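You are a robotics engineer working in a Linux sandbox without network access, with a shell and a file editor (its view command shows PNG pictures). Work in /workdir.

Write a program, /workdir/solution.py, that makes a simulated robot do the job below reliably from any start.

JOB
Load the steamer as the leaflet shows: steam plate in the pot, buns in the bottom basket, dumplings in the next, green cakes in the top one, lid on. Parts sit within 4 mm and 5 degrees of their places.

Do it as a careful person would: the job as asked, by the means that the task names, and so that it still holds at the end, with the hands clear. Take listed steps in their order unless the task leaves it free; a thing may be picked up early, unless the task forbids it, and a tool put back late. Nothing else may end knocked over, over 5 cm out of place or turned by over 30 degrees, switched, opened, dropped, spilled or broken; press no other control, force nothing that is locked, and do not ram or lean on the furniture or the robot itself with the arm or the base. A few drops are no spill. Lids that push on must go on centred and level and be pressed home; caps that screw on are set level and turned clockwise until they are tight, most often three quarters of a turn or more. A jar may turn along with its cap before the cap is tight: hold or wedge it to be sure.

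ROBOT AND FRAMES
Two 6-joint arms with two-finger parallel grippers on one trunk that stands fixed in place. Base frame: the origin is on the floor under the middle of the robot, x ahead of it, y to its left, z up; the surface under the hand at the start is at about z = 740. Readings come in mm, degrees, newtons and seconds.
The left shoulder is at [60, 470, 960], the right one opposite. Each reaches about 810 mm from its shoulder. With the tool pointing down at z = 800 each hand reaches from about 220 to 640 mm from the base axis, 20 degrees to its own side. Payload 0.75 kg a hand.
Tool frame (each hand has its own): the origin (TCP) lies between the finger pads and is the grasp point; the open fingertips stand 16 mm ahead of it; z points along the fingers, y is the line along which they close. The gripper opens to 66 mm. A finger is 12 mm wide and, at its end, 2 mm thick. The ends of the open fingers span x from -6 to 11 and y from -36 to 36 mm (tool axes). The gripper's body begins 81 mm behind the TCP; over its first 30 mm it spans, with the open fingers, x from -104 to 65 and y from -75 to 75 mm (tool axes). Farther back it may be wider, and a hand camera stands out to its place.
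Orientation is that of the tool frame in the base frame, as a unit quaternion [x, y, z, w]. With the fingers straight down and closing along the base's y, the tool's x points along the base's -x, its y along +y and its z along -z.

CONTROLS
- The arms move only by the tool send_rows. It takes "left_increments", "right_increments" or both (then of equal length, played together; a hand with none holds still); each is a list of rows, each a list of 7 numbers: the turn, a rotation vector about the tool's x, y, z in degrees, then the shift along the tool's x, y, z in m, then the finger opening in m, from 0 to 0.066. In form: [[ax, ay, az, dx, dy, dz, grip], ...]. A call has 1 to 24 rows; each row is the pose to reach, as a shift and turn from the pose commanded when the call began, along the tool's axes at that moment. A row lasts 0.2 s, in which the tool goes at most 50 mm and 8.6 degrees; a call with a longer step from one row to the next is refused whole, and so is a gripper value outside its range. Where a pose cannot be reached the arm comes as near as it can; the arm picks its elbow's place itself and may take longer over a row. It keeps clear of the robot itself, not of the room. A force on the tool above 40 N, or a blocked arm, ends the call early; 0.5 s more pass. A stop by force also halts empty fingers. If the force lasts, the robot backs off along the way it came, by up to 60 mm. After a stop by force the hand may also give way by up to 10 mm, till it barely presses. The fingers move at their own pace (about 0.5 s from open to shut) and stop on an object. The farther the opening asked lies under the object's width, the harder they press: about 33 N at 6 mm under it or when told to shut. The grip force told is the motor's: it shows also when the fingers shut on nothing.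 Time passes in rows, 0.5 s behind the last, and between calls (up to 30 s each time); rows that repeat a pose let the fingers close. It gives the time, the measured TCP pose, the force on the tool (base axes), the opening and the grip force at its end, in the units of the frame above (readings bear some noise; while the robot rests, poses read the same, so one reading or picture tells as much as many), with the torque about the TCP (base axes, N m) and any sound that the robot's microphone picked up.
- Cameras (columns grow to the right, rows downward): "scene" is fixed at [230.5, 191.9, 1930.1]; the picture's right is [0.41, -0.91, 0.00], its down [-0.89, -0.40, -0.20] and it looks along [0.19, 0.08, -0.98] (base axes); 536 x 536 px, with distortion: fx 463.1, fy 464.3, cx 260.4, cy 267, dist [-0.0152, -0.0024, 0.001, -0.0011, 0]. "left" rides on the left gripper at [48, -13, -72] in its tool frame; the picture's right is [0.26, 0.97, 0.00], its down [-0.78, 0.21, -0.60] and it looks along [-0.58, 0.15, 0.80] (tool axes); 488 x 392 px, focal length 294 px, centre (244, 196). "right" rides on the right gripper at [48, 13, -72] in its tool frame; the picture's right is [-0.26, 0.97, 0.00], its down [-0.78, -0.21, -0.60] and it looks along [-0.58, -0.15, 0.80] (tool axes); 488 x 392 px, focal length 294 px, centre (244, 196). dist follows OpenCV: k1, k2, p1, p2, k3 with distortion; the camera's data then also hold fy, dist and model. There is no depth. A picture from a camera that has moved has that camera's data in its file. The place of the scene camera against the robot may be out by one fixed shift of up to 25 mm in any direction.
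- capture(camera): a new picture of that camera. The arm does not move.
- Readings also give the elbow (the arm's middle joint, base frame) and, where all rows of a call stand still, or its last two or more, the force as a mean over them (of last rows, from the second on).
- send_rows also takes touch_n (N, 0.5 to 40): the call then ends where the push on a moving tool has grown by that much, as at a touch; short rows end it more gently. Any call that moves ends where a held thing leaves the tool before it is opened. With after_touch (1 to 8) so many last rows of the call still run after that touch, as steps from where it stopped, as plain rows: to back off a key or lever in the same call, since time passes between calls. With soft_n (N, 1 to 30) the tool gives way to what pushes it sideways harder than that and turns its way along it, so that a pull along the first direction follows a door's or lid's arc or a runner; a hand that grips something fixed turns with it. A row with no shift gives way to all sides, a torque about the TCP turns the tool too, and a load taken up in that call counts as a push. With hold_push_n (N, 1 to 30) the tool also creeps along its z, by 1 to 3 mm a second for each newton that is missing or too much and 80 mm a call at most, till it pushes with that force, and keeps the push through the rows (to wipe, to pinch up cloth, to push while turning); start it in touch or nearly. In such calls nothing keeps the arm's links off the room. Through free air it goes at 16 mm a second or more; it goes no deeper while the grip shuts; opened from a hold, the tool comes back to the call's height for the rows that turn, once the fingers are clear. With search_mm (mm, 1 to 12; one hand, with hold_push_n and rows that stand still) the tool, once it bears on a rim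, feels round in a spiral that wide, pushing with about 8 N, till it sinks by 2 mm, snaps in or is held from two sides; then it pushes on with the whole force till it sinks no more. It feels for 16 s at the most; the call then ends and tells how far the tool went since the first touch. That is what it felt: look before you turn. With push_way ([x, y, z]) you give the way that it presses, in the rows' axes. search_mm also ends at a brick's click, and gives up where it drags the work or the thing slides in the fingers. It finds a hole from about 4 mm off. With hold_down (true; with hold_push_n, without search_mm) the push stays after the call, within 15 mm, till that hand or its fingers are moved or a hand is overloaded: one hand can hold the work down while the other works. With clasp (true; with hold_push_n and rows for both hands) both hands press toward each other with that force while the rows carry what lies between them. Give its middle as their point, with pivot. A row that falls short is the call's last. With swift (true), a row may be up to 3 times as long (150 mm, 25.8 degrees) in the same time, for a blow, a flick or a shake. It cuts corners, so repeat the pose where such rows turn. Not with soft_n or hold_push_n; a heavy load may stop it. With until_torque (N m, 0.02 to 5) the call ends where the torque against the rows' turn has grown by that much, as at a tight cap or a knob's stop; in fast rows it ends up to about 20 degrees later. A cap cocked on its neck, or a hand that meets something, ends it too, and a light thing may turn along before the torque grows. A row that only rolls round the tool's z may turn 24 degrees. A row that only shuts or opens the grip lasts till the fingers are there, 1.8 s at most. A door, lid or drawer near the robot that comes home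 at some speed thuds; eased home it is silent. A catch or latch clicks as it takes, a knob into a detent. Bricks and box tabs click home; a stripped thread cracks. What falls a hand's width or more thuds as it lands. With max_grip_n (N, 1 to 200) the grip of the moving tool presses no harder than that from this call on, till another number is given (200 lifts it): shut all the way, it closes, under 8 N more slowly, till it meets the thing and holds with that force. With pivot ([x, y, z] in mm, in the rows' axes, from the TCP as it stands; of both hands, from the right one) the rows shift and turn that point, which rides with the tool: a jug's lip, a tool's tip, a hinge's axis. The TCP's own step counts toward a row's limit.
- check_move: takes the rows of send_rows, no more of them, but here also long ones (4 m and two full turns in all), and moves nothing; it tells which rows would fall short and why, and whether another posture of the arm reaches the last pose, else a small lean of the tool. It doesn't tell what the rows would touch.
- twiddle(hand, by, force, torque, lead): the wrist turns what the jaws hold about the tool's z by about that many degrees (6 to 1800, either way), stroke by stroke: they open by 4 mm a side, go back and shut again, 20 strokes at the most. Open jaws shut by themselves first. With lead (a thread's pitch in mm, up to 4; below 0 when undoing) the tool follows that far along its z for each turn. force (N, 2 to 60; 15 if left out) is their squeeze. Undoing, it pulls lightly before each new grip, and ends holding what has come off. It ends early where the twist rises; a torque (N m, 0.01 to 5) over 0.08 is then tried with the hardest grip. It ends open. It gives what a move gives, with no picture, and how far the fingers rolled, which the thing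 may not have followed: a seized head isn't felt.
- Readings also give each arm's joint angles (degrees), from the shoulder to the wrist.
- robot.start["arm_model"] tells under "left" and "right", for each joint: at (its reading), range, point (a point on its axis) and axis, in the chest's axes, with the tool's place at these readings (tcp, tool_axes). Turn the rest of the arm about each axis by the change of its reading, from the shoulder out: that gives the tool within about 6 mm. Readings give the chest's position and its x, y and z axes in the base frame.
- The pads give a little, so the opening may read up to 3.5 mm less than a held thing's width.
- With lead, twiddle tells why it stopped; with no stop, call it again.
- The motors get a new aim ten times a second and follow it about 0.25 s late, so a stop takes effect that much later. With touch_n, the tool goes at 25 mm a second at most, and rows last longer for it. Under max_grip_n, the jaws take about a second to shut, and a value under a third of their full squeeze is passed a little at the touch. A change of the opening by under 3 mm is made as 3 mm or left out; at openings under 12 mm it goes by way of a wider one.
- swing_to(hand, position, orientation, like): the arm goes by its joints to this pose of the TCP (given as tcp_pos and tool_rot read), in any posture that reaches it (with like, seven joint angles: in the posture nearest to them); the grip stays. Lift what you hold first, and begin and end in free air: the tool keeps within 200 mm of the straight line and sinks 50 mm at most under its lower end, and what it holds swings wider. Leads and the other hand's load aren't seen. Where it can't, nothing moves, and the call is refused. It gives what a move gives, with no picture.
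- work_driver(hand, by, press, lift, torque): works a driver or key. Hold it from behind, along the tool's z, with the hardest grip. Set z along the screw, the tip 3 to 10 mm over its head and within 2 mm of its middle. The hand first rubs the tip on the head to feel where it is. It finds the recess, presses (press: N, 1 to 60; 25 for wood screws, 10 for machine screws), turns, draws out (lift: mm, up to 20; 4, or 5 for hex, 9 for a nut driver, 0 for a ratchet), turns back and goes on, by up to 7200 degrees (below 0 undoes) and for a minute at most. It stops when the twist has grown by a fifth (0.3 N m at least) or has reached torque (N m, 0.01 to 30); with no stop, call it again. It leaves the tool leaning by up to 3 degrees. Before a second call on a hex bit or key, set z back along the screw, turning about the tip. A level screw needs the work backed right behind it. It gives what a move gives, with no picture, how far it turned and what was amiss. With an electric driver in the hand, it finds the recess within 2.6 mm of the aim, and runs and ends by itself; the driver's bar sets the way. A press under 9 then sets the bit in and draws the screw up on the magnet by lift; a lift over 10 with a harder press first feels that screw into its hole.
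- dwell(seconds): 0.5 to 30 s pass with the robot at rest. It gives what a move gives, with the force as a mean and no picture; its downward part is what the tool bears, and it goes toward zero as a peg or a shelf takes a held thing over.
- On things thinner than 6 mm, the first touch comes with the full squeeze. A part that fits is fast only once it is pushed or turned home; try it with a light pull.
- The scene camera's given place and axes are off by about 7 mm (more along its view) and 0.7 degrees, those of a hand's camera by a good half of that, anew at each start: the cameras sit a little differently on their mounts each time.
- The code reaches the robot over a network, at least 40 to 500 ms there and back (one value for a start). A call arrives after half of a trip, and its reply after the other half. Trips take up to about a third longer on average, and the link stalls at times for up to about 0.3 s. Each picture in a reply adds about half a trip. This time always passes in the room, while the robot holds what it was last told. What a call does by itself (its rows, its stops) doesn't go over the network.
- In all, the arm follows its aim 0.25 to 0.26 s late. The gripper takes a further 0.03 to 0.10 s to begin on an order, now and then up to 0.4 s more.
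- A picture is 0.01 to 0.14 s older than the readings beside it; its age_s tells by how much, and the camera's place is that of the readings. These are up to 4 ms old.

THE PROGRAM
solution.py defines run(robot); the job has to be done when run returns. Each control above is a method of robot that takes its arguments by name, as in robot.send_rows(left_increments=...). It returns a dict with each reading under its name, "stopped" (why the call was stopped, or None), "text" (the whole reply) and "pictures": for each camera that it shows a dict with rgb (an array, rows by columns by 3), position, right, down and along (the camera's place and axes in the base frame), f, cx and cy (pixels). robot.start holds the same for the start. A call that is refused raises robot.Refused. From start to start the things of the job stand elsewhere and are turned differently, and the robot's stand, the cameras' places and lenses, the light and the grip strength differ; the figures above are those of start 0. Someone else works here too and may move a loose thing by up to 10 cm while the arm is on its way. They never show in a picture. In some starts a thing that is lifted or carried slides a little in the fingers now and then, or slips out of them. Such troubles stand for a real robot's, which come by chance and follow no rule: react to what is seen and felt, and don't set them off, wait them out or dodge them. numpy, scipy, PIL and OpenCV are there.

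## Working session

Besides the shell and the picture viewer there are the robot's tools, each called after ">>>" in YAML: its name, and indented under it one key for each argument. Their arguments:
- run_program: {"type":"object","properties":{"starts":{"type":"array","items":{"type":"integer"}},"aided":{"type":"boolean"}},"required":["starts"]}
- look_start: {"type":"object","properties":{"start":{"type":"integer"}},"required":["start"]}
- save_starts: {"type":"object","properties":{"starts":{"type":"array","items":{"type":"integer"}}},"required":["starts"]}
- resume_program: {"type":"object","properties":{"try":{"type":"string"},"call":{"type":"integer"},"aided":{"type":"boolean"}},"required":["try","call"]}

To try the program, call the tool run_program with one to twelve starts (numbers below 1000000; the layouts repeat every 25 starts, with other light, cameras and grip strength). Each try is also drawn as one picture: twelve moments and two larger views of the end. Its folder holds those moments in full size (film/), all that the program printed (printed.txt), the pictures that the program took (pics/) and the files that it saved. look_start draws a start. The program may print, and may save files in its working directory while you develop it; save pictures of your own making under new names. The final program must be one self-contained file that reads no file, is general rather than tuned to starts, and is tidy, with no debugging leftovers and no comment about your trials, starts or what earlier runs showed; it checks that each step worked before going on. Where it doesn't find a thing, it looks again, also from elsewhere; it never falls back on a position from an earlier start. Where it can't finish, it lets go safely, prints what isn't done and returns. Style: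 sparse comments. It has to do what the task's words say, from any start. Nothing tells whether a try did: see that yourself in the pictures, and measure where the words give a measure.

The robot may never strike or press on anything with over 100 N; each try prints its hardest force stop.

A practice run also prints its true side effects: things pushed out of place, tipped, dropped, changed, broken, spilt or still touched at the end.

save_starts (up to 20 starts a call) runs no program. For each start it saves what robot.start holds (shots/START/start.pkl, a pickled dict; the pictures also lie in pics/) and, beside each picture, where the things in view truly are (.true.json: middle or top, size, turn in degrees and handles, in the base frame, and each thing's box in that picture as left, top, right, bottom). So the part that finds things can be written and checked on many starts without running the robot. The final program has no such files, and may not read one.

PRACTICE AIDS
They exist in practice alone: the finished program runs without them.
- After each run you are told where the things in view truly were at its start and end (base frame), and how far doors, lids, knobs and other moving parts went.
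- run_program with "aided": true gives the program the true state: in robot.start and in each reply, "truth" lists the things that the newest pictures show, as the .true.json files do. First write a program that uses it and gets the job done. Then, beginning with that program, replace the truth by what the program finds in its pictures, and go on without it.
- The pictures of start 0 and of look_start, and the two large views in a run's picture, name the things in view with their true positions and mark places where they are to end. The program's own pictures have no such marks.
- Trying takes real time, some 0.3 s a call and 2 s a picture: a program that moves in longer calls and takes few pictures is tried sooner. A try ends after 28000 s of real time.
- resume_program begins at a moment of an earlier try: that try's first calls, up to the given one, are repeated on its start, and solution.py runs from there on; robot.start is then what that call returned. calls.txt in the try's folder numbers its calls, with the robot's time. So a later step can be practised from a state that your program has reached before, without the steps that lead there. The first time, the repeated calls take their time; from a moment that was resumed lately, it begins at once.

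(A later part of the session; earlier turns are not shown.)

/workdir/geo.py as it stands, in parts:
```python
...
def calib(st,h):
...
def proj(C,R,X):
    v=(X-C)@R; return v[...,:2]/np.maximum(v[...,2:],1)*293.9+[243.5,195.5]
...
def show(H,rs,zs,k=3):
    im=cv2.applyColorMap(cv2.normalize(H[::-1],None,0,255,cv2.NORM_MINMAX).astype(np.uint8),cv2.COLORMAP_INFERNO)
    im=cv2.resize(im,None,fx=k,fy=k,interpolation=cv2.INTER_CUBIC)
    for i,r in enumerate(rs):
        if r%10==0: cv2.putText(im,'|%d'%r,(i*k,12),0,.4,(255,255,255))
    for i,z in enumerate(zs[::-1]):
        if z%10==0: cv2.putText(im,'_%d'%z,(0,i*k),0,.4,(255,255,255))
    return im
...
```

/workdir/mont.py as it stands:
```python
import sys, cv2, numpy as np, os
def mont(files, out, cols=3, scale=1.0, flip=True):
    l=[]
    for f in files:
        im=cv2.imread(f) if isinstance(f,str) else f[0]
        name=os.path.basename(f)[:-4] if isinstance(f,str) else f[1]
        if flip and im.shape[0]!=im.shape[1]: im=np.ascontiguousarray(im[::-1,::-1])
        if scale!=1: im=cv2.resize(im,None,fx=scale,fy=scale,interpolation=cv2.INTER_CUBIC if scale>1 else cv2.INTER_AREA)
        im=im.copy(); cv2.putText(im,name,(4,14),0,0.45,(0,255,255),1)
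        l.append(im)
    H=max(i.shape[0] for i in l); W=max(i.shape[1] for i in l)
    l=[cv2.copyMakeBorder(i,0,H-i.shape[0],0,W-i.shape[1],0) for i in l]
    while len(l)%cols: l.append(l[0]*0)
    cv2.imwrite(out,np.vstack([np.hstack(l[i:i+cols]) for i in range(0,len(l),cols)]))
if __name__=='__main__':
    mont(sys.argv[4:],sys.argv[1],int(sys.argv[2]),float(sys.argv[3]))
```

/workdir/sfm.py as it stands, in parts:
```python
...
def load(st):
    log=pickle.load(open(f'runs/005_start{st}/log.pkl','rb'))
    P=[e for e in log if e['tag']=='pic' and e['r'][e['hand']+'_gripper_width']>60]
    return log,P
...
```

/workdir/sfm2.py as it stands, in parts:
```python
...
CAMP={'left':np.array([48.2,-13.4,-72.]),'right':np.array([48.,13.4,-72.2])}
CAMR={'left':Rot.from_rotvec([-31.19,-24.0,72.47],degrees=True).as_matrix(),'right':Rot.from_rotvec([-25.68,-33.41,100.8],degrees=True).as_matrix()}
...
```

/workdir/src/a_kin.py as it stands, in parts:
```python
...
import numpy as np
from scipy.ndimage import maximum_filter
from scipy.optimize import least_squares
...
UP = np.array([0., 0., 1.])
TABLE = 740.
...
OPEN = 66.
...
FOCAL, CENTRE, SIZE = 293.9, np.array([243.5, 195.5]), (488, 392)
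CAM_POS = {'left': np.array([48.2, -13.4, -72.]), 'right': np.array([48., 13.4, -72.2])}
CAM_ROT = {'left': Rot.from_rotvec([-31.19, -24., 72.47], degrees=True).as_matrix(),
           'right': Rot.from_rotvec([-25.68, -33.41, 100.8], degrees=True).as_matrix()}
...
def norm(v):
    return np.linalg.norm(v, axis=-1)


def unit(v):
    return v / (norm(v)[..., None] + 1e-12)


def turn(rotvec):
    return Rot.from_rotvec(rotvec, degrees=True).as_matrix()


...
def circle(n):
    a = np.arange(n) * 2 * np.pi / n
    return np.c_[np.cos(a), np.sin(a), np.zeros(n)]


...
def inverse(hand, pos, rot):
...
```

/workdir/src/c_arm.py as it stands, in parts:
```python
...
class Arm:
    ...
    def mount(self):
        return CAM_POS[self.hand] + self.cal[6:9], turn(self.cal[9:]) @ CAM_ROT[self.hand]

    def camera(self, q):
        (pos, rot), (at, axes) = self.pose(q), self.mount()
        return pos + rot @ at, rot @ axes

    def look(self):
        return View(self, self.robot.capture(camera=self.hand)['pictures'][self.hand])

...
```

View /workdir/tmp/a.png

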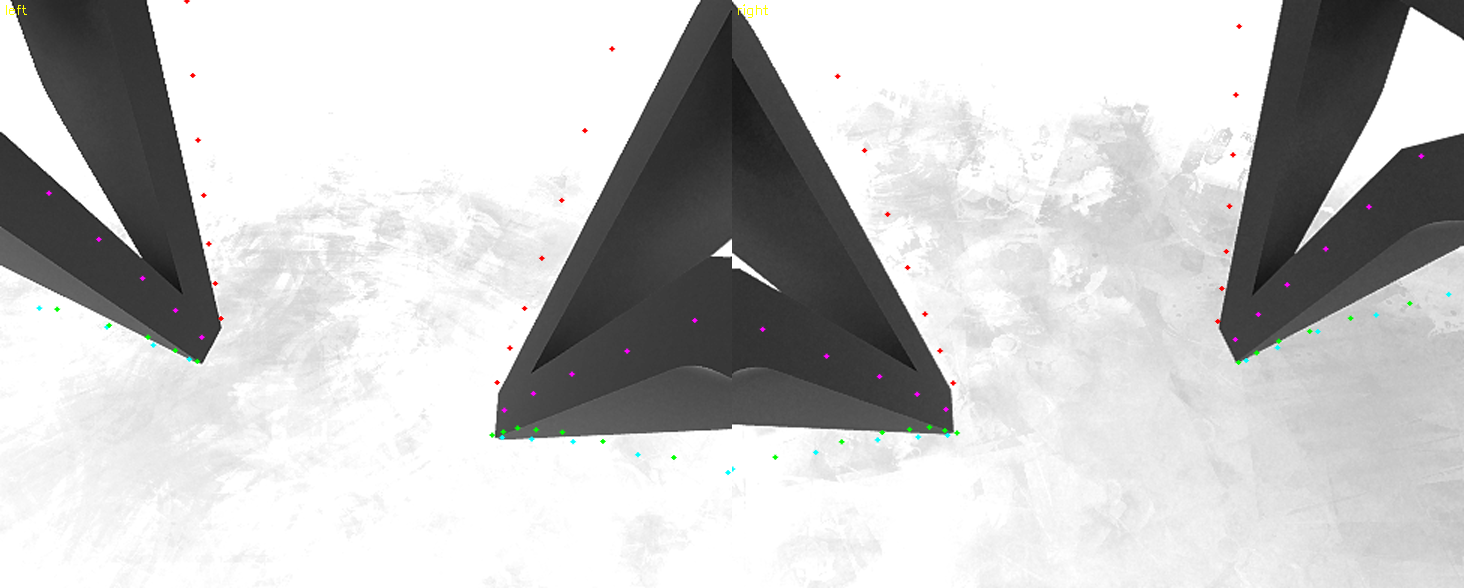

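```bash
cd /workdir; cat > t10.py <<'EOF'
from geo import *
cases=[]
for st in (0,4,16,22):
    log=pickle.load(open(f'runs/005_start{st}/log.pkl','rb'))
    for h in ('left','right'):
        d=calib(st,h); x=d['x']; C=CAMP[h]+x[6:9]; R=Rot.from_rotvec(x[9:12],degrees=True).as_matrix()@CAMR[h]
        g=np.percentile([im.max(2) for im in d['im']],80,axis=0)
        cases.append((st,h,C,R,66.,g))
        for e in log:
            if e['tag']=='pic' and e['hand']==h and 10<e['r'][h+'_gripper_width']<60: cases.append((st,h,C,R,e['r'][h+'_gripper_width'],e['pic']['rgb'].max(2).astype(float)))
print([(c[4]) for c in cases][:6])
def pts(v):
    return np.array([[v[0],v[1],-34],[v[2],v[3],v[4]],[v[5],v[6],v[7]],[v[8],v[9],-24],[v[10],v[11],-24]])
def samples(v,case,dx=np.zeros(3)):
    st,h,C,R,w,g=case; out=[]
    for sg in (1,-1):
        P=pts(v); P[:,1]+=w/2; P[:,1]*=sg
        p=proj(C+dx,R,P); hull=cv2.convexHull(p.astype(np.float32),returnPoints=False)[:,0]
        for a,b in zip(hull,np.roll(hull,-1)):
            if {a,b} not in ({0,1},{1,2},{2,3},{2,4}): continue
            for t in np.linspace(.12,.88,6 if {a,b}=={1,2} else 12): out.append((sg,a,b,t))
    return np.array(out)
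def geom(v,case,S,dx=np.zeros(3)):
    st,h,C,R,w,g=case; P=pts(v); P[:,1]+=w/2
    m=np.c_[np.ones(len(S)),S[:,0],np.ones(len(S))]
    A=P[S[:,1].astype(int)]*m; B=P[S[:,2].astype(int)]*m
    p=proj(C+dx,R,A+(B-A)*S[:,3:]); t=proj(C+dx,R,B)-proj(C+dx,R,A); t/=np.linalg.norm(t,axis=1)[:,None]
    return p,np.c_[t[:,1],-t[:,0]]
def meas(case,p,n,D):
    d=np.arange(-D,D+.01,.25); X=p[:,None]+d[None,:,None]*n[:,None]
    I=map_coordinates(gaussian_filter(case[5],.7),[X[...,1],X[...,0]],order=1,cval=np.nan); G=np.gradient(I,axis=1)
    ok=np.isfinite(G).all(1); G=np.nan_to_num(G); G=G*(I<75); k=G.argmax(1); ok&=G.max(1)>1.5
    G=np.nan_to_num(np.gradient(I,axis=1)).clip(0); w=G**3*(abs(d-d[k][:,None])<2.5); off=(w*d).sum(1)/(w.sum(1)+1e-9)
    return ok,p+n*off[:,None]
v=np.array([-18,0,-3.5,0,16,8.5,1,16,18,17,18,0.])
DX=np.zeros((8,3))
for D in (25,15,8,5,4):
    M=[]
    for k,c in enumerate(cases):
        S=samples(v,c); p,n=geom(v,c,S); ok,q=meas(c,p,n,max(D,9)); M.append((c,S[ok],q[ok]))
    key={k:i for i,k in enumerate(sorted({c[:2] for c in cases}))}
    def res(z,w=1):
        r=[]
        for c,S,q in M:
            p,n=geom(z[:12],c,S,z[12:].reshape(8,3)[key[c[:2]]]); r.append(((p-q)*n).sum(1))
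        return np.r_[np.concatenate(r),z[12:]*w,(z[:12]-v)*.05]
    r=least_squares(res,np.r_[v,DX.ravel()],loss='cauchy',f_scale=max(.5,D/8)); v=r.x[:12]; DX=r.x[12:].reshape(8,3)
    print(pts(v).round(1).tolist(),np.median(abs(r.fun)))
print(key,DX)
EOF
python3 t10.py
```

```text
[66.0, 40.0, 20.0, 66.0, 40.0, 20.0]
[[-19.6, 4.9, -34.0], [-1.7, -0.1, 15.7], [8.5, 0.1, 17.2], [15.9, 20.4, -24.0], [-98.0, 0.3, -24.0]] 0.25057540094866043
[[-19.6, 4.9, -34.0], [-1.6, -0.3, 15.6], [8.4, 0.2, 17.2], [16.1, 20.0, -24.0], [-98.0, 3.9, -24.0]] 0.27346590512979035
[[-19.6, 5.0, -34.0], [3.6, 0.0, 16.6], [8.4, 0.2, 17.4], [16.2, 19.9, -24.0], [-98.0, 3.9, -24.0]] 0.25852961206113156
[[-19.6, 5.0, -34.0], [6.1, 0.0, 16.7], [8.4, 0.2, 17.5], [16.3, 19.8, -24.0], [-98.0, 3.9, -24.0]] 0.2334352662137813
[[-19.6, 5.1, -34.0], [7.4, 0.1, 17.1], [8.1, 0.5, 18.4], [16.4, 19.7, -24.0], [-98.0, 3.9, -24.0]] 0.2061784733540709
{(0, 'left'): 0, (0, 'right'): 1, (4, 'left'): 2, (4, 'right'): 3, (16, 'left'): 4, (16, 'right'): 5, (22, 'left'): 6, (22, 'right'): 7} [[ -0.14   0.78  -0.52]
 [ -0.01  -0.58   0.72]
 [  0.08   0.81   0.98]
 [ -0.18  -0.31  -0.44]
 [ -0.18   0.80   0.44]
 [  0.30  -0.41   1.85]
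 [ -0.02   0.80  -0.29]
 [  0.20  -0.44  -0.10]]
```

```bash
cd /workdir; python3 - <<'EOF'
s=open('t10.py').read()
s=s.replace("""        for a,b in zip(hull,np.roll(hull,-1)):
            if {a,b} not in ({0,1},{1,2},{2,3},{2,4}): continue
""","""        for a,b in ((0,1),(1,2),(2,3)):
            if b==3 and w<60 and sg==-(1 if h=='left' else -1): continue
""").replace("return p,np.c_[t[:,1],-t[:,0]]","n=np.c_[t[:,1],-t[:,0]]; return p,n*np.sign(((p-proj(C+dx,R,P[:4].mean(0)*m))*n).sum(1))[:,None]")
s=s.replace("v=np.array([-18,0,-3.5,0,16,8.5,1,16,18,17,18,0.])","v=np.array([-19.6,4.9,-1.7,0,16,8.4,0.2,17,16,20,18,0.])").replace("for D in (25,15,8,5,4)","for D in (8,5,4)").replace("max(D,9)","6").replace("S=samples(v,c); p,n=geom(v,c,S)","S=samples(v,c); p,n=geom(v,c,S,DX[k//3])")
s=s.replace("z[12:]*w","z[12:]*.3")
open('t10.py','w').write(s)
EOF
python3 t10.py
```

```text
[66.0, 40.0, 20.0, 66.0, 40.0, 20.0]
[[-19.9, 5.0, -34.0], [-1.7, -0.1, 16.4], [8.5, 0.1, 16.7], [16.4, 19.2, -24.0], [18.0, -0.0, -24.0]] 0.1662905959110334
[[-19.8, 5.0, -34.0], [-1.8, -0.1, 16.4], [8.5, 0.1, 16.8], [16.3, 19.3, -24.0], [18.0, -0.0, -24.0]] 0.15309048681144927
[[-19.8, 5.0, -34.0], [-1.8, -0.1, 16.4], [8.5, 0.1, 16.8], [16.3, 19.3, -24.0], [18.0, -0.0, -24.0]] 0.15167549372746944
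{(0, 'left'): 0, (0, 'right'): 1, (4, 'left'): 2, (4, 'right'): 3, (16, 'left'): 4, (16, 'right'): 5, (22, 'left'): 6, (22, 'right'): 7} [[ -0.18   0.73  -0.79]
 [ -0.06  -0.56   0.43]
 [  0.02   0.75   0.43]
 [ -0.21  -0.22  -0.80]
 [  0.17   0.99   0.52]
 [  0.19  -0.45   1.54]
 [ -0.10   0.69  -0.36]
 [  0.16  -0.37  -0.53]]
```

```bash
cd /workdir/src && cat > b_vis.py <<'EOF'


# ---------------------------------------------------------------- pictures

# One finger as the hand camera sees it, y counted outward from its pad.
FINGER_OUTLINE = np.array([[-19.8, 5., -34.], [-1.8, -.1, 16.4], [8.5, .1, 16.8], [16.3, 19.3, -24.]])
FINGER_HULL = np.vstack([FINGER_OUTLINE, [[-29, 6, -56], [-27, 28, -56], [22, 30, -46], [23, 3, -46]]])


def fingers(points, width):
    return [(points + [0, width / 2, 0]) * [1, side, 1] for side in (1, -1)]


def project(points, pos, axes):
    v = (points - pos) @ axes
    return v[..., :2] / np.maximum(v[..., 2:], 1e-3) * FOCAL + CENTRE


def sample(image, px, border=cv2.BORDER_CONSTANT):
    grid = np.clip(px, -9, 999).astype(np.float32).reshape(len(px), -1, 2)
    return cv2.remap(image, grid, None, cv2.INTER_LINEAR, borderMode=border).reshape(px.shape[:-1] + image.shape[2:])


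def ramp(x, zero, one):
    return np.clip((x - zero) / (one - zero), 0, 1)


class View:
    def __init__(self, arm, picture):
        self.arm, self.rgb, self.width = arm, picture['rgb'], arm.width
        axes = Rot.from_matrix(np.transpose([picture[k] for k in ('right', 'down', 'along')]))
        rot = axes.as_matrix() @ CAM_ROT[arm.hand].T
        self.q = inverse(arm.hand, picture['position'] - rot @ CAM_POS[arm.hand], rot)
        self.update()

    def update(self):
        self.pos, self.axes = self.arm.camera(self.q)
        self.image = cv2.GaussianBlur(self.rgb.astype(np.float32), (0, 0), .7) / self.arm.grey.astype(np.float32)
        self.free = self.arm.unhidden(self.width)
        self.maps = {}

    def project(self, points):
        return project(points, self.pos, self.axes)

    def colour(self, name):
        """How much each pixel looks like the named material, from 0 to 1."""
        if name not in self.maps:
            red, green, blue = np.moveaxis(cv2.GaussianBlur(self.image, (0, 0), .6) + .02, 2, 0)
            self.maps[name] = COLOURS[name](np.log(red / green), np.log(blue / green), green).astype(np.float32)
        return self.maps[name]


def filling(u, v, light):
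    return ramp(u, .18, .28) * ramp(u, .95, .85) * ramp(v + 1.6 * u, -.08, .1) * ramp(v, -.03, -.1) * ramp(light, .25, .35)


COLOURS = {
    'bun': lambda u, v, light: ramp(abs(u - .05), .16, .11) * ramp(abs(v + .07), .22, .14) * ramp(light, .75, 1.45),
    'dumpling': lambda u, v, light: np.maximum(filling(u, v, light),
                                               ramp(-v - 2.3 * u, .08, .25) * ramp(u, -.02, .06) * ramp(v, -.3, -.45)),
    'filling': filling,
    'cake': lambda u, v, light: ramp(u, -.05, -.15) * ramp(v, -.15, -.3),
    'bamboo': lambda u, v, light: ramp(u, .07, .13) * ramp(u, .65, .5) * ramp(v + 1.5 * u, .05, -.05),
    'wood': lambda u, v, light: ramp(u, .33, .45) * ramp(v, -.15, -.3) * ramp(light, .75, .55),
    'red': lambda u, v, light: ramp(u, .55, .75) * ramp(v, -.45, -.3),
    'blue': lambda u, v, light: ramp(u, -.15, -.28) * ramp(v, .08, .18),
    'black': lambda u, v, light: ramp(light, .6, .4) * ramp(abs(u) + abs(v), .45, .3),
}


# ---------------------------------------------------------------- self-calibration

def finger_distance(views):
    """Signed pixel distance from the fingers, which are dark in every picture."""
    light = np.percentile([v.rgb.max(2) for v in views], 80, axis=0).astype(np.uint8)
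    dark = (light < .55 * np.percentile(light, 70)).astype(np.uint8)
    blobs = cv2.findContours(cv2.morphologyEx(dark, cv2.MORPH_OPEN, np.ones((3, 3))), cv2.RETR_EXTERNAL, cv2.CHAIN_APPROX_SIMPLE)[0]
    filled = np.zeros_like(dark)
    for blob in blobs:
        if cv2.contourArea(blob) > 3000:
            cv2.fillConvexPoly(filled, cv2.convexHull(blob), 1)
    filled |= dark & cv2.dilate(filled, np.ones((5, 5)))
    return (cv2.distanceTransform(1 - filled, cv2.DIST_L2, 0) - cv2.distanceTransform(filled, cv2.DIST_L2, 0)
            + filled - .5)


def triangulate(origin_a, ray_a, origin_b, ray_b):
    a, b, base = unit(ray_a), unit(ray_b), origin_b - origin_a
    c, on_a, on_b = (a * b).sum(1), (a * base).sum(1), (b * base).sum(1)
    t = (on_a - c * on_b) / (1 - c * c + 1e-9)
    point = origin_a + a * t[:, None]
    return point, t, norm(point - origin_b - b * (c * t - on_b)[:, None])


def match_features(views, mask):
    """Rows of: first view, second view, the feature's ray in each."""
    sift, found, rows = cv2.SIFT_create(contrastThreshold=.012, enable_precise_upscale=True), {}, []
    for i, view in enumerate(views):
        keys, codes = sift.detectAndCompute(cv2.cvtColor(view.rgb, cv2.COLOR_RGB2GRAY), mask)
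        if len(keys) > 10:
            rays = np.c_[(np.array([k.pt for k in keys]) - CENTRE) / FOCAL, np.ones(len(keys))]
            found[i] = rays, np.sqrt(codes / codes.sum(1, keepdims=True))
    for i, j in itertools.combinations(found, 2):
        near = cv2.BFMatcher().knnMatch(found[i][1], found[j][1], k=2)
        near = sorted((a.distance / b.distance, a.queryIdx, a.trainIdx) for a, b in near if a.distance < .8 * b.distance)
        a, b = found[i][0][[m[1] for m in near]], found[j][0][[m[2] for m in near]]
        point, depth, miss = triangulate(views[i].pos, a @ views[i].axes.T, views[j].pos, b @ views[j].axes.T)
        keep = (miss < .12 * depth) & (depth > 60) & (abs(point[:, 2] - TABLE - 130) < 230)
        a, b = a[keep], b[keep]
        if len(a) >= 10:
            fits = cv2.findEssentialMat(a[:, :2].copy(), b[:, :2].copy(), np.eye(3), cv2.USAC_MAGSAC, .999, 1 / FOCAL)[1]
            if fits is not None and fits.sum() >= 9:
                rows.append(np.c_[np.tile([i, j], (len(a), 1)), a, b][fits[:, 0] > 0][:60])
    return np.vstack(rows + [np.zeros((0, 8))])


def calibrate(arm, views):
    """Fits the joints' offsets and the camera's mount. Returns the features' places and the doubt left."""
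    distance = finger_distance(views)
    rows = match_features(views, (distance > 6).astype(np.uint8))
    first, second, a, b = rows[:, 0].astype(int), rows[:, 1].astype(int), rows[:, 2:5], rows[:, 5:]
    outline = np.vstack([np.linspace(p, q, 9)[1:-1] for p, q in zip(FINGER_OUTLINE, FINGER_OUTLINE[1:])])
    outline = np.vstack(fingers(outline, OPEN))
    spread = np.r_[.01, .5, .5, [3] * 3, [4] * 3, [.5] * 3]
    readings = np.array([v.q for v in views])

    def rays():
        pos, axes = arm.camera(readings)
        return pos[first], np.einsum('nij,nj->ni', axes[first], a), pos[second], np.einsum('nij,nj->ni', axes[second], b)

    def errors(cal):
        arm.cal = cal
        here, ray_a, there, ray_b = rays()
        u, v = np.cross(there - here, ray_b), np.cross(there - here, ray_a)
        px = project(outline, *arm.mount())
        edge = map_coordinates(distance, px.T[::-1], order=1, mode='nearest') * (abs(px - CENTRE) < CENTRE).all(1)
        return np.r_[FOCAL * (ray_a * u).sum(1) / np.hypot(norm(u), norm(v)), .7 * edge, cal / spread * .7]

    for scale in (10, 3, 1, .5):
        best = least_squares(errors, arm.cal.copy(), loss='cauchy', f_scale=scale, x_scale=spread, max_nfev=30)
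        arm.cal = best.x
    doubt = np.sqrt(np.diag(np.linalg.inv(best.jac.T @ best.jac + np.diag(.1 / spread ** 2))))[3:6].max()
    points, depth, miss = triangulate(*rays())
    table = np.mgrid[330:730:8, -400:600:8, 0:1].reshape(3, -1).T + UP * TABLE
    for view in views:
        view.update()
    seen = np.vstack([sample(v.rgb, px)[sample(v.free, px) > .9] for v in views for px in [v.project(table)]]) + 1.
    arm.grey = np.median(seen[np.ptp(np.log(seen), axis=1) < .25], axis=0)
    for view in views:
        view.update()
    return points[miss < .003 * depth], doubt
EOF
sed -i 's/from scipy.ndimage import maximum_filter/from scipy.ndimage import map_coordinates, maximum_filter/' a_kin.py
python3 - <<'EOF'
s=open('c_arm.py').read()
s=s.replace("""    def look(self):""","""    def unhidden(self, width):
        \"\"\"Mask of the pixels that the fingers leave free.\"\"\"
        mask = np.ones(SIZE[::-1], np.uint8)
        for finger in fingers(FINGER_HULL, width):
            cv2.fillConvexPoly(mask, cv2.convexHull(project(finger, *self.mount()).round().astype(np.int32)), 0)
        return cv2.erode(mask, np.ones((7, 7)), borderValue=0).astype(np.float32)

    def look(self):""")
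open('c_arm.py','w').write(s)
EOF
cd ..; cat > dev.py <<'EOF'
"""Offline helpers: load the sources and recorded runs."""
import glob, pickle, json, sys, os, time
import numpy as np, cv2
np.set_printoptions(precision=2, suppress=True, linewidth=200)
from mont import mont
SRC = sorted(glob.glob('/workdir/src/[a-y]_*.py'))
for _f in SRC: exec(compile(open(_f).read(), _f, 'exec'))
def loadlog(run):
    log = pickle.load(open(f'{run}/log.pkl', 'rb'))
    files = [f for f in sorted(glob.glob(f'{run}/pics/*.png'), key=lambda f: int(os.path.basename(f).split('_')[0])) if not os.path.basename(f).startswith('000')]
    caps = [e for e in log if e[0] == 'capture']
    for e, f in zip(caps, files):
        assert e[1]['camera'] in f
        e[2]['pictures'][e[1]['camera']]['file'] = f
    return log
def withrgb(p):
    return dict(p, rgb=np.ascontiguousarray(cv2.imread(p['file'])[..., ::-1]))
class Fake:
    def __init__(s, log): s.start = log[0][2]
def survey(run):
    log = loadlog(run); out = {}
    for h in ('left', 'right'):
        a = Arm(Fake(log), h)
        out[h] = a, [View(a, withrgb(e[2]['pictures'][h])) for e in log if e[0] == 'capture' and e[1]['camera'] == h]
    truth = {(t['name'], tuple(t['centre'])): t for e in log for t in e[2].get('truth') or []}
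    return out, list(truth.values())
EOF
cat > t11.py <<'EOF'
from dev import *
out={}
for run in sorted(glob.glob('runs/009_*')):
    S,T=survey(run)
    for h,(a,V) in S.items():
        t=time.time(); pts,d=calibrate(a,V); out[run,h]=(a.cal,a.grey,pts)
        print(run[9:],h[0],len(pts),'%.2f'%d,a.cal[1:].round(1),a.grey,'%.1f'%(time.time()-t))
pickle.dump(out,open('tmp/cal9.pkl','wb'))
# the same routine on subsets of the long probe
import geo
for st in (0,4,16,22):
    log=pickle.load(open(f'runs/005_start{st}/log.pkl','rb'))
    for h in ('left','right'):
        P=[e for e in log if e['tag']=='pic' and e['hand']==h and e['r'][h+'_gripper_width']>60]
        class F: start=P[0]['r']
        print(st,h,geo.calib(st,h)['x'][1:12].round(1))
        for sub in (P[:12],P[-12:]):
            a=Arm(F,h); pts,d=calibrate(a,[View(a,e['pic']) for e in sub]); print('     ',len(pts),'%.2f'%d,(a.cal-geo.calib(st,h)['x'][:12])[1:].round(1))
EOF
python3 t11.py
```

```text
start1 l 227 0.28 [-0.2  0.1  2.3  0.8  2.5 -2.6  1.4  1.2  0.3 -0.3 -0.1] [88. 94. 92.] 1.7
start1 r 132 0.27 [ 0.   0.   2.9 -0.   1.9 -5.  -0.1 -0.6 -0.6  0.5  0.1] [ 96. 102.  98.] 2.4
start10 l 112 0.46 [-0.9  0.  -2.4  1.4 -1.4 -5.2  1.   1.3  0.1  0.2  0.1] [98. 93. 95.] 1.6
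start10 r 159 0.32 [-0.1 -0.1  1.9  0.6  0.2 -4.9  3.4  4.  -0.1 -0.1  0. ] [106. 105. 103.] 1.5
start13 l 289 0.28 [ 0.5  0.1  1.1  0.  -1.1  1.  -1.  -2.6 -0.1  0.3 -0.2] [104. 104.  98.] 2.3
start13 r 73 0.53 [ 0.5 -0.1  1.6 -0.1  0.1 -0.9  0.   4.9  0.6 -0.6  0.9] [122. 120. 114.] 1.0
start14 l 578 0.19 [ 0.3  0.3  0.7  0.3 -2.2 -2.4  1.2  3.1  0.3  0.2 -0.8] [114. 111. 101.] 1.7
start14 r 170 0.34 [ 0.1 -0.1 -0.1 -0.7 -2.9  1.9 -1.  -2.3 -0.3  0.3  0.3] [129. 125. 115.] 1.7
start15 l 216 0.25 [ 0.1 -0.   0.2  1.6  0.2  1.2 -0.9  0.5  0.1 -0.1 -0. ] [127. 131. 128.] 1.0
start15 r 121 0.31 [-0.4 -0.2  1.9 -1.  -0.4  1.1  0.6 -2.5  0.1 -0.3  0.4] [128. 132. 127.] 1.3
start17 l 217 0.23 [-0.1 -0.1 -0.6 -0.9 -2.4 -0.9  0.4  1.4  0.4  0.4 -0.4] [110. 115. 112.] 1.2
start17 r 559 0.23 [-0.6  0.2  3.9 -2.5  0.7  3.3 -1.8 -0.7 -0.5 -0.4  0.1] [112. 112. 104.] 1.7
start18 l 143 0.36 [-0.2 -0.1  2.9  1.3  4.2 -1.  -1.4 -0.6  0.3 -0.  -0.3] [100.  99.  92.] 1.0
start18 r 340 0.25 [-0.3  0.1 -0.4  1.2  2.   2.1 -2.   0.9 -0.1 -0.1  0.1] [89. 88. 84.] 1.5
start20 l 43 0.67 [-0.1 -0.1 -5.4 -1.7 -1.3 -5.4 -1.2 -1.5  0.   0.  -0.2] [99. 95. 86.] 1.0
start20 r 247 0.32 [ 0.   0.2 -1.3  0.   2.7  2.1  0.  -1.2  0.2 -0.3  0. ] [121. 118. 110.] 1.5
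start23 l 290 0.28 [-0.3 -0.7 -1.7 -1.2 -1.2 -1.4 -3.4 -2.4 -0.4 -0.1 -0.3] [91. 88. 81.] 1.3
start23 r 183 0.26 [-0.1 -0.3  1.8 -3.7 -1.2 -3.9 -3.9 -0.7 -0.3  0.2  0. ] [87. 87. 84.] 1.9
start24 l 71 0.55 [-0.1 -0.6 -0.2  0.7  1.2  4.6  2.1 -0.3 -0.  -0.  -0.6] [84. 89. 96.] 1.0
start24 r 211 0.31 [ 0.3  0.1 -1.3  0.2  2.1 -3.1  1.2  6.4  0.3 -0.4 -0. ] [ 95. 102. 109.] 1.0
start3 l 223 0.39 [-0.1 -0.2  0.4  2.8  6.8  1.3 -3.4 -1.5  0.   0.5 -0.1] [107. 108. 107.] 1.6
start3 r 94 0.51 [ 0.2  0.4  3.2  1.6  0.2  7.2  3.  -4.5 -0.3 -0.3  0.2] [101. 108. 109.] 1.2
start6 l 156 0.30 [ 0.6 -0.7  3.7  0.1  0.8 -0.2  0.2 -4.   0.2  0.  -0.4] [94. 98. 99.] 0.9
start6 r 132 0.35 [-0.2  0.3  2.6 -1.1 -5.7 -4.9 -0.6  6.6 -0.  -0.5  0. ] [121. 126. 126.] 1.2
0 left [ -0.40  -0.10   2.10   2.50  -2.90  -3.40  -2.70  -0.90  -0.10  -0.20  -0.00]
      218 0.25 [  0.10  -0.30   0.00   0.20   0.10  -0.20   0.80  -1.20   0.10   0.00  -0.00]
      250 0.36 [  0.30   0.00  -0.20  -0.30   0.40  -0.50   0.20  -1.30  -0.20   0.20  -0.20]
0 right [ -0.50   0.50  -1.50   1.30  -1.80  -0.80  -1.50  -6.00  -0.10   0.40  -0.00]
      540 0.22 [ -0.00  -0.20  -0.00   0.10  -0.10   0.00  -0.70   0.30  -0.10  -0.10  -0.00]
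      329 0.22 [  0.20  -0.20  -0.00  -0.00   0.40  -0.40  -0.70  -0.20  -0.10   0.30  -0.10]
4 left [  0.30  -0.50  -0.60  -0.80   0.00   1.70   1.20   0.60  -0.20  -0.10  -0.00]
      419 0.22 [ -0.10  -0.10  -0.00   0.10  -0.20   0.20   1.00  -0.10   0.10   0.00   0.30]
      353 0.26 [ -0.40   0.40  -0.00  -0.20  -0.50   0.00   1.20   0.00   0.10   0.10   0.30]
4 right [ -0.20  -0.40  -6.50  -0.70   0.90  -4.10  -2.90   2.70  -0.50   0.20   0.00]
      1016 0.19 [ -0.10  -0.10  -0.00   0.10  -0.00  -0.10  -0.20  -0.80   0.00  -0.10   0.00]
      1067 0.17 [  0.30  -0.00  -0.10   0.00   0.00  -0.30  -0.30  -0.80  -0.00   0.00  -0.00]
16 left [  0.40  -0.20   1.30  -1.40  -2.00  -4.10   2.90   0.60   0.10   0.00  -0.00]
      230 0.38 [  0.00   0.10  -0.00  -0.10   0.60  -0.30   0.40  -0.40   0.10   0.20  -0.60]
      442 0.27 [ -0.10  -0.10   0.00   0.20   0.70   0.10   0.40  -0.30   0.00  -0.10  -0.60]
16 right [  0.20   0.40  -1.60   1.20   1.40  -1.20   5.40   3.70  -0.00  -0.20   0.00]
      616 0.22 [  0.00  -0.00  -0.10  -0.10   0.10   0.30  -0.70   1.10  -0.10   0.10  -0.20]
      650 0.20 [  0.30   0.10   0.00  -0.10   0.10   0.40  -0.60   1.20  -0.00  -0.10  -0.20]
22 left [  0.20  -0.30   1.80  -2.00   0.50   3.50  -0.20  -2.60  -0.20  -0.20   0.00]
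      362 0.33 [ -0.00  -0.20   0.00   0.10   0.20  -0.10   0.60  -0.60   0.10  -0.10  -0.20]
      698 0.25 [ -0.20  -0.00   0.00   0.10   0.40  -0.20   0.30  -1.00   0.00  -0.10  -0.30]
22 right [  0.00  -0.20  -1.10   0.80  -0.40   5.00   1.80  -5.50   0.40   0.10  -0.00]
      944 0.17 [  0.20  -0.10  -0.00  -0.00  -0.10   0.00  -0.20  -0.90  -0.00   0.00   0.10]
      882 0.16 [  0.10  -0.10  -0.00   0.10  -0.20  -0.00  -0.30  -0.40  -0.00  -0.00   0.10]
```

```bash
cd /workdir; cat > t12.py <<'EOF'
from dev import *
import geo
from scipy.optimize import minimize
def views0(h,files):
    log=pickle.load(open(f'runs/005_start0/log.pkl','rb'))
    P=[e for e in log if e['tag']=='pic' and e['hand']==h and e['r'][h+'_gripper_width']>60]
    class F: start=P[0]['r']
    a=Arm(F,h); V=[View(a,e['pic']) for e in P]; calibrate(a,V)
    for f in files:
        c=json.load(open(f[:-4]+'.json')); c['file']=f; c['position']=np.array(c['position']); V.append(View(a,withrgb(c)))
    return a,V
if __name__=='__main__':
  aL,VL=views0('left',sorted(glob.glob('runs/006_start0/pics/*left.png'))[1:])
  aR,VR=views0('right',sorted(glob.glob('runs/006_start0/pics/*right.png'))[1:]+sorted(glob.glob('runs/008_start0/pics/*right.png'))[9:])
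  ims=[]
  for name,V,c,R,H in (('bun',VL,[412,321,748],30,38),('bun',VL,[412,242,748],30,38),('dumpling',VL,[346,110,748],24,38),('dumpling',VR,[501,-67,740],24,38),('cake',VR,[303,-42,748],24,26),('black',VR,[681,-119,740],14,26),('wood',VR,[580,85,740],18,52)):
    c=np.array(c,float); W=[v for v in V if norm(v.pos-c)<330 and sample(v.free,v.project(c[None]+UP*H/2))[0]>.9]
    if name=='wood': W=[v for v in VR[-8:]]
    zc=H-14 if name in('black','wood') else H/2-2
    def inside(c,rs,zs):
        X=c+rs[None,:,None,None]*circle(36)+zs[:,None,None,None]*UP; S=0;N=0
        for v in W:
            px=v.project(X).reshape(len(zs),-1,2); f=sample(v.free,px)>.9; S=S+(f*(sample(v.colour(name),px)>(.3 if name=='bun' else .5))).reshape(len(zs),len(rs),-1).sum(2); N=N+f.reshape(len(zs),len(rs),-1).sum(2)
        return S/(N+1e-6)
    f=lambda x:-inside(np.r_[x,c[2]],np.arange(R-12,R-2,1.),zc+np.array([-2,0,2.])).mean()
    x=minimize(f,c[:2],method='Nelder-Mead',options=dict(initial_simplex=c[:2]+[[-3,-3],[6,0],[0,6]],xatol=.05,fatol=1e-4)).x
    rs=np.arange(0,R,.5); zs=np.arange(-8,H+4,.5); I=inside(np.r_[x,c[2]],rs,zs)
    print(name,len(W),x-c[:2],[(float(z),float(rs[np.argmin(np.r_[i[:-1],0]>.88)])) for z,i in zip(zs[::4],I[::4]) if i[0]>.88])
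    ims.append((geo.show(np.clip(I,.6,1),rs,zs,4),name))
  mont(ims,'tmp/a.png',7,1,False)
EOF
python3 t12.py
```

```text
bun 10 [ -7.54   5.39] [(-8.0, 16.0), (-6.0, 17.0), (-4.0, 18.0), (-2.0, 19.0), (0.0, 20.0), (2.0, 20.5), (4.0, 21.0), (6.0, 22.0), (8.0, 22.0), (10.0, 22.5), (12.0, 23.0), (14.0, 23.0), (16.0, 23.0), (18.0, 23.0), (20.0, 23.0), (22.0, 22.5), (24.0, 22.0), (26.0, 21.5), (28.0, 20.5), (30.0, 19.5), (32.0, 18.5), (34.0, 17.0), (36.0, 16.0), (38.0, 15.0), (40.0, 14.0)]
bun 7 [ -5.67   4.34] [(0.0, 16.5), (2.0, 18.5), (4.0, 20.5), (6.0, 21.5), (8.0, 22.5), (10.0, 23.5), (12.0, 23.5), (14.0, 24.0), (16.0, 24.0), (18.0, 24.0), (20.0, 23.5), (22.0, 23.5), (24.0, 23.0), (26.0, 22.0), (28.0, 21.5), (30.0, 20.5), (32.0, 19.5), (34.0, 18.5), (36.0, 17.0), (38.0, 16.0), (40.0, 14.5)]
dumpling 7 [ -2.39   2.86] [(-8.0, 3.0), (-6.0, 4.0), (-4.0, 5.5), (-2.0, 12.0), (0.0, 13.5), (4.0, 15.0), (6.0, 15.5), (8.0, 16.0), (10.0, 16.5), (12.0, 16.5), (14.0, 16.5), (16.0, 10.5), (18.0, 10.5), (20.0, 11.0), (22.0, 11.0), (24.0, 11.5), (26.0, 11.5), (28.0, 12.0), (30.0, 12.0), (32.0, 12.0), (34.0, 11.0), (36.0, 10.0), (38.0, 8.5), (40.0, 5.5)]
dumpling 8 [  0.23  -4.82] [(-8.0, 8.0), (-6.0, 9.5), (2.0, 15.0), (4.0, 2.0), (10.0, 16.5), (12.0, 3.5), (18.0, 17.0), (20.0, 9.0), (24.0, 9.5), (26.0, 10.0), (28.0, 11.0), (30.0, 12.0), (32.0, 11.0), (34.0, 10.0), (36.0, 8.5), (38.0, 6.0)]
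cake 5 [ -1.02  -0.63] [(-8.0, 5.0), (-6.0, 7.5), (-4.0, 11.0), (-2.0, 13.0), (0.0, 14.5), (2.0, 16.5), (4.0, 17.5), (6.0, 18.0), (8.0, 18.5), (10.0, 18.5), (12.0, 18.5), (14.0, 18.5), (16.0, 18.5), (18.0, 17.5), (20.0, 17.0), (22.0, 15.5), (24.0, 12.5), (26.0, 8.5)]
black 4 [ -1.45  -5.51] [(4.0, 3.0), (6.0, 7.0), (8.0, 9.0), (10.0, 9.0), (12.0, 9.0), (14.0, 8.5), (16.0, 8.5), (18.0, 2.0)]
wood 8 [ 11.39 -27.05] [(30.0, 4.0), (32.0, 6.5), (34.0, 8.5), (36.0, 8.5), (38.0, 9.0), (40.0, 8.0), (42.0, 4.5)]
```

View /workdir/tmp/a.png

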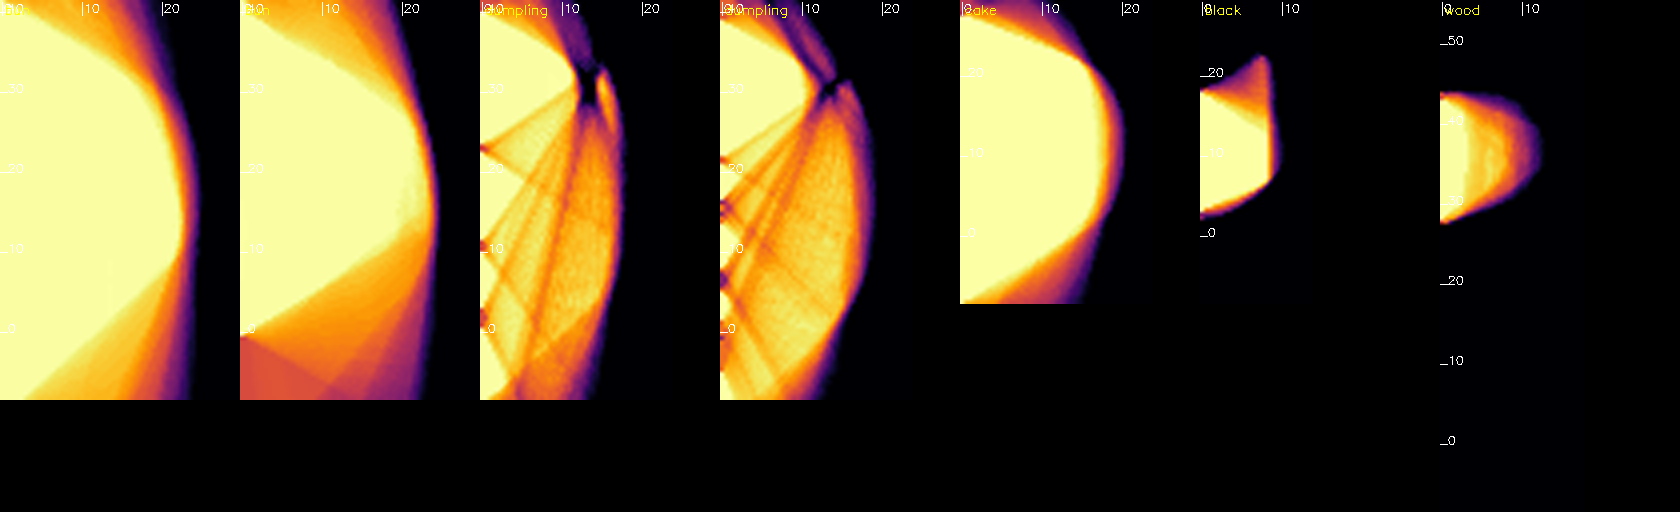

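```bash
cd /workdir/src && cat > b_zfit.py <<'EOF'


# ---------------------------------------------------------------- things and their outlines

class Shape:
    """A solid of revolution standing on its origin.

    solids: rings of (inner radius, outer radius, bottom, top) that fill it
    edges:  circles of (radius, height, colour inside or None) that show in a picture
    dome:   (radius, height) profile of a convex part of one colour
    """

    def __init__(self, solids, edges=(), dome=(), colour=None):
        self.solids, self.edges, self.colour = np.array(solids, float), edges, colour
        self.radius, self.height = self.solids[:, 1].max(), self.solids[:, 3].max()
        self.dome = np.vstack([circle(40) * r + UP * z for r, z in dome] + [np.zeros((0, 3))])
        self.skin = np.vstack([circle(max(8, int(r / 3))) * r + UP * z for _, r, *ends in solids for z in ends])


SHAPES = {
    'pot': Shape([(0, 73, 0, 74.5), (70.5, 80, 0, 90), (70.5, 88.5, 86, 90), (70.5, 74, 90, 97)],
                 [(70.5, 97, None), (73.5, 97, None), (88.5, 90, None), (57.5, 74.5, None), (72, 1, 'red')]),
    'basket': Shape([(70.5, 82.5, 0, 45), (70.5, 74, 45, 52), (0, 71, 0, 12)],
                    [(70.5, 52, None), (73.5, 52, None), (82.5, 45, None), (82.5, 0, 'bamboo')]),
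    'plate': Shape([(0, 67, 0, 3), (0, 9, 0, 22)], [(67, 2.5, None)], [(9, 4), (9, 20.5), (7.5, 22)], 'black'),
    'lid': Shape([(0, 82.5, 0, 23), (0, 12, 0, 46)], [(82.5, 23, None), (82.5, 0, 'bamboo')],
                 [(12, 26), (12, 44), (10, 46)], 'wood'),
    'bun': Shape([(0, 24.5, 4, 19), (0, 19, 0, 25), (0, 11, 0, 33)], (),
                 [(17, 0), (21.5, 3), (24, 8), (24.5, 12), (23.5, 17), (20.5, 23), (15, 28.5), (8, 32)], 'bun'),
    'dumpling': Shape([(0, 17.5, 0, 31)], [(13, 30, 'filling')],
                      [(13, 0), (16, 4), (17.5, 11), (17.7, 18), (17, 25), (16.5, 31)], 'dumpling'),
    'cake': Shape([(0, 19, 0, 20.5)], [(9, 21, None), (6.5, 21, None)],
                  [(15.5, 0), (18, 3), (19.3, 8), (19.3, 13), (17.5, 18), (14, 20.3)], 'cake'),
}
FOOD = {'bun': 4, 'dumpling': 5, 'cake': 5}


def upright(axis):
    """The shortest turn from the vertical to this axis."""
    way = np.cross(UP, axis)
    return Rot.from_rotvec(unit(way + [1e-9, 0, 0]) * np.arctan2(norm(way), axis[2])).as_matrix()


class Thing:
    def __init__(self, kind, pos, axis=UP):
        self.kind, self.shape = kind, SHAPES[kind]
        self.pos, self.axis = np.array(pos, float), np.array(axis, float)
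        self.match = 0.

    @property
    def middle(self):
        return self.pos + self.axis * self.shape.height / 2

    @property
    def tilt(self):
        return np.degrees(np.arccos(np.clip(self.axis[2], -1, 1)))

    def copy(self):
        return Thing(self.kind, self.pos, self.axis)

    def put(self, points):
        return self.pos + points @ upright(self.axis).T

    def distance(self, points):
        rel = points - self.pos
        z = rel @ self.axis
        r = np.sqrt(np.maximum((rel * rel).sum(-1) - z * z, 0))
        nearest = np.inf
        for r0, r1, z0, z1 in self.shape.solids:
            a, b = np.maximum(r - r1, r0 - r if r0 else -99), np.maximum(z - z1, z0 - z)
            nearest = np.minimum(nearest, np.hypot(np.maximum(a, 0), np.maximum(b, 0)) + np.minimum(np.maximum(a, b), 0))
        return nearest


def hidden(points, eye, things):
    steps = points[:, None] + unit(eye - points)[:, None] * np.r_[2:30:2., 30:200:5.][:, None]
    blocked = np.zeros(len(points), bool)
    for thing in things:
        if norm(steps[::4, ::4] - thing.middle).min() < 1.2 * thing.shape.radius + 25:
            blocked |= (thing.distance(steps) < -.5).any(1)
    return blocked


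def curves(thing, view):
    """The closed curves that the thing shows in this view, with the colour inside each."""
    shape = thing.shape
    if len(shape.dome):
        cloud = thing.put(shape.dome)
        px = view.project(cloud)
        hull = cv2.convexHull(px.astype(np.float32), returnPoints=False)[:, 0]
        hull = np.r_[hull, hull[0]]
        along = np.r_[0, np.cumsum(norm(np.diff(px[hull], axis=0)))]
        at = np.arange(48) * along[-1] / 48
        yield np.transpose([np.interp(at, along, c) for c in cloud[hull].T]), shape.colour, False
    for r, z, colour in shape.edges:
        yield thing.put(circle(80 if r > 30 else 20) * r + UP * z), colour, True


def evidence(thing, views, others, spread):
    """For each visible outline point: how the pose moves it, and the edges found along its normal."""
    found, spin = [], upright(thing.axis)[:, :2].T * np.radians(1)
    for view in views:
        if unit(thing.middle - view.pos) @ view.axes[:, 2] < .3:
            continue
        for points, colour, own in curves(thing, view):
            px = view.project(points)
            way = unit(np.roll(px, -1, 0) - np.roll(px, 1, 0))
            normal = way[:, ::-1] * [1, -1]
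            normal *= np.sign((normal * (px - px.mean(0))).sum())
            seen = (sample(view.free, px) > .9) & ((points - view.pos) @ view.axes[:, 2] > 20)
            if seen.any():
                seen[seen] = ~hidden(points[seen], view.pos, list(others) + [thing] * own)
            if seen.any():
                points, px, normal = points[seen], px[seen], normal[seen]
                moves = [points + e for e in np.eye(3)] + [points + np.cross(w, points - thing.middle) for w in spin]
                found.append((view, colour, px, normal, ((view.project(np.array(moves)) - px) * normal).sum(2).T))
    if not found:
        return np.zeros((0, 5)), None, None
    lever = np.vstack([f[4] for f in found])
    reach = int(np.clip(2.5 * np.percentile(norm(lever * spread), 90), 4, 60)) + 4
    offsets, strengths = np.arange(-reach, reach + .1, .5), []
    for view, colour, px, normal, _ in found:
        strip = px[:, None] + normal[:, None] * offsets[:, None]
        slope = norm(np.gradient(np.sqrt(sample(view.image, strip, cv2.BORDER_REPLICATE)), axis=1))
        peak = (slope == maximum_filter(slope, (1, 5))) & (sample(view.free, strip) > .9)
        strength = peak * slope ** 2 / (slope ** 2 + .008 ** 2)
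        if colour:
            like = sample(view.colour(colour), strip)
            strength *= ramp(np.roll(like, 5, 1), 0, .6) * ramp(np.roll(like, 5, 1) - np.roll(like, -5, 1), -.15, .45)
        strengths.append(strength)
    return lever, offsets, np.vstack(strengths)


def climb(lever, offsets, strength, guesses, prior, spread, blurs):
    """Mean-shift ascent of pose changes on the edges found. Returns the best and its share of edges met."""
    rows = np.arange(len(lever))
    for blur in blurs:
        gap = offsets[:, None] - offsets
        kernel = np.exp(-.5 * (gap / blur) ** 2)
        mass, pull = strength @ kernel, strength @ (kernel * gap)
        for _ in range(6):
            moved = guesses @ lever.T
            at = np.clip(np.rint((moved - offsets[0]) * 2).astype(int), 0, len(offsets) - 1)
            met = mass[rows, at]
            weight = met / (met + .15) * .25 / max(blur / 1.5, 1) * (abs(moved) < offsets[-1])
            target = offsets[at] + pull[rows, at] / (met + 1e-6)
            normal = (lever.T * weight[:, None]) @ lever + np.diag(spread ** -2.)
            guesses = np.linalg.solve(normal, ((weight * target) @ lever + prior / spread ** 2)[..., None])[..., 0]
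    met = np.minimum(met, 1).sum(1)
    best = np.argmax(met - (((guesses - prior) / spread) ** 2).sum(1))
    return guesses[best], met[best] / len(lever)


def fit(thing, views, others=(), side=4., up=3., tilt=3.):
    """The thing's pose that best explains the views, near the given one by about these spreads."""
    spread = np.array([side, side, up, tilt, tilt])
    now, dice = thing.copy(), np.random.default_rng(0)
    now.points = 0
    for share in (1, .25, .05):
        lever, offsets, strength = evidence(now, views, others, spread * share)
        if len(lever) < 12:
            break
        spin = upright(now.axis)[:, :2]
        prior = np.r_[thing.middle - now.middle, np.degrees(np.cross(now.axis, thing.axis)) @ spin]
        guesses = np.vstack([np.zeros(5), dice.normal(size=(int(40 * share), 5)) * spread * share])
        blurs = [b for b in (8, 4, 2) if b < offsets[-1] / 4] + [1.2, 1.]
        step, now.match = climb(lever, offsets, strength, guesses, prior, spread, blurs)
        middle, now.axis = now.middle + step[:3], turn(spin @ step[3:]) @ now.axis
        now.pos, now.points = middle - now.axis * now.shape.height / 2, len(lever)
    return now
EOF
cd ..; cat >> dev.py <<'EOF'
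def draw(view, things, k=1., crop=None):
    im = cv2.resize(view.rgb[..., ::-1], None, fx=k, fy=k, interpolation=cv2.INTER_CUBIC).copy()
    for t in things:
        if unit(t.middle - view.pos) @ view.axes[:, 2] < .3: continue
        for pts, col, own in curves(t, view):
            px = view.project(pts); ok = sample(view.free, px) > .9
            if ok.any(): ok[ok] = ~hidden(pts[ok], view.pos, [o for o in things if o is not t] + [t] * own)
            for p in (px[ok] + .5) * k - .5: cv2.circle(im, tuple((p * 16).astype(int)), 14, (255, 0, 255) if col else (0, 255, 255), -1, cv2.LINE_AA, 4)
    if crop is not None:
        c = ((view.project(crop[0][None])[0] + .5) * k).astype(int); r = crop[1]
        im = cv2.getRectSubPix(im, (2 * r, 2 * r), tuple(map(float, c)))
    return np.ascontiguousarray(im[::-1, ::-1])
KIND = lambda n: [k for k in ('pot', 'plate', 'basket', 'lid', 'bun', 'dumpling', 'cake') if k in n][0]
EOF
cat > t13.py <<'EOF'
from t12 import *
aL,VL=views0('left',sorted(glob.glob('runs/006_start0/pics/*left.png'))[1:])
aR,VR=views0('right',sorted(glob.glob('runs/006_start0/pics/*right.png'))[1:]+sorted(glob.glob('runs/008_start0/pics/*right.png'))[9:])
ims=[]
for kind,V,c in (('bun',VL,[412,321,748]),('bun',VL,[334,242,748]),('dumpling',VL,[346,110,748]),('dumpling',VR,[501,-67,740]),('cake',VR,[303,-42,748]),('cake',VL,[283,108,744]),('plate',VR,[681,-119,740]),('lid',VR,[590,60,740]),('pot',VL,[565,300,740]),('basket',VL,[375,495,740])):
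    t=Thing(kind,c); W=[v for v in V if sample(v.free,v.project(t.middle[None]))[0]>.9]; W=sorted(W,key=lambda v:norm(v.pos-t.middle))[:8]
    t0=time.time(); f=fit(t,W,side=8,up=4,tilt=12 if kind in FOOD else 2); print(kind,len(W),f.pos-c,'tilt %.1f match %.2f n %d %.2fs'%(f.tilt,f.match,f.points,time.time()-t0))
    for v in W[:3]:
        k=110/(t.shape.radius*1.15*FOCAL/norm(v.pos-t.middle)); ims.append((draw(v,[f],k,(f.middle,120)),kind))
mont(ims,'tmp/a.png',6,1,False)
EOF
python3 t13.py
```

```text
bun 8 [ -3.30   5.25   3.61] tilt 14.7 match 0.62 n 303 0.06s
bun 8 [ -3.02   3.49   3.55] tilt 7.1 match 0.70 n 293 0.05s
dumpling 8 [ -4.32   3.51   2.26] tilt 2.1 match 0.68 n 476 0.12s
dumpling 8 [ -2.69  -4.51   1.95] tilt 1.9 match 0.66 n 467 0.13s
cake 8 [ -1.44  -2.22   3.31] tilt 2.9 match 0.75 n 658 0.10s
cake 7 [ -1.82   2.54   3.88] tilt 13.9 match 0.81 n 527 0.09s
plate 8 [ -1.95  -5.83   3.86] tilt 0.6 match 0.85 n 1001 0.10s
lid 8 [ 10.08   2.27   3.37] tilt 0.8 match 0.68 n 1097 0.15s
pot 8 [ -4.66   5.15   3.41] tilt 0.4 match 0.85 n 1307 0.17s
basket 8 [ -5.85   4.17   1.25] tilt 0.4 match 0.86 n 1471 0.17s
```

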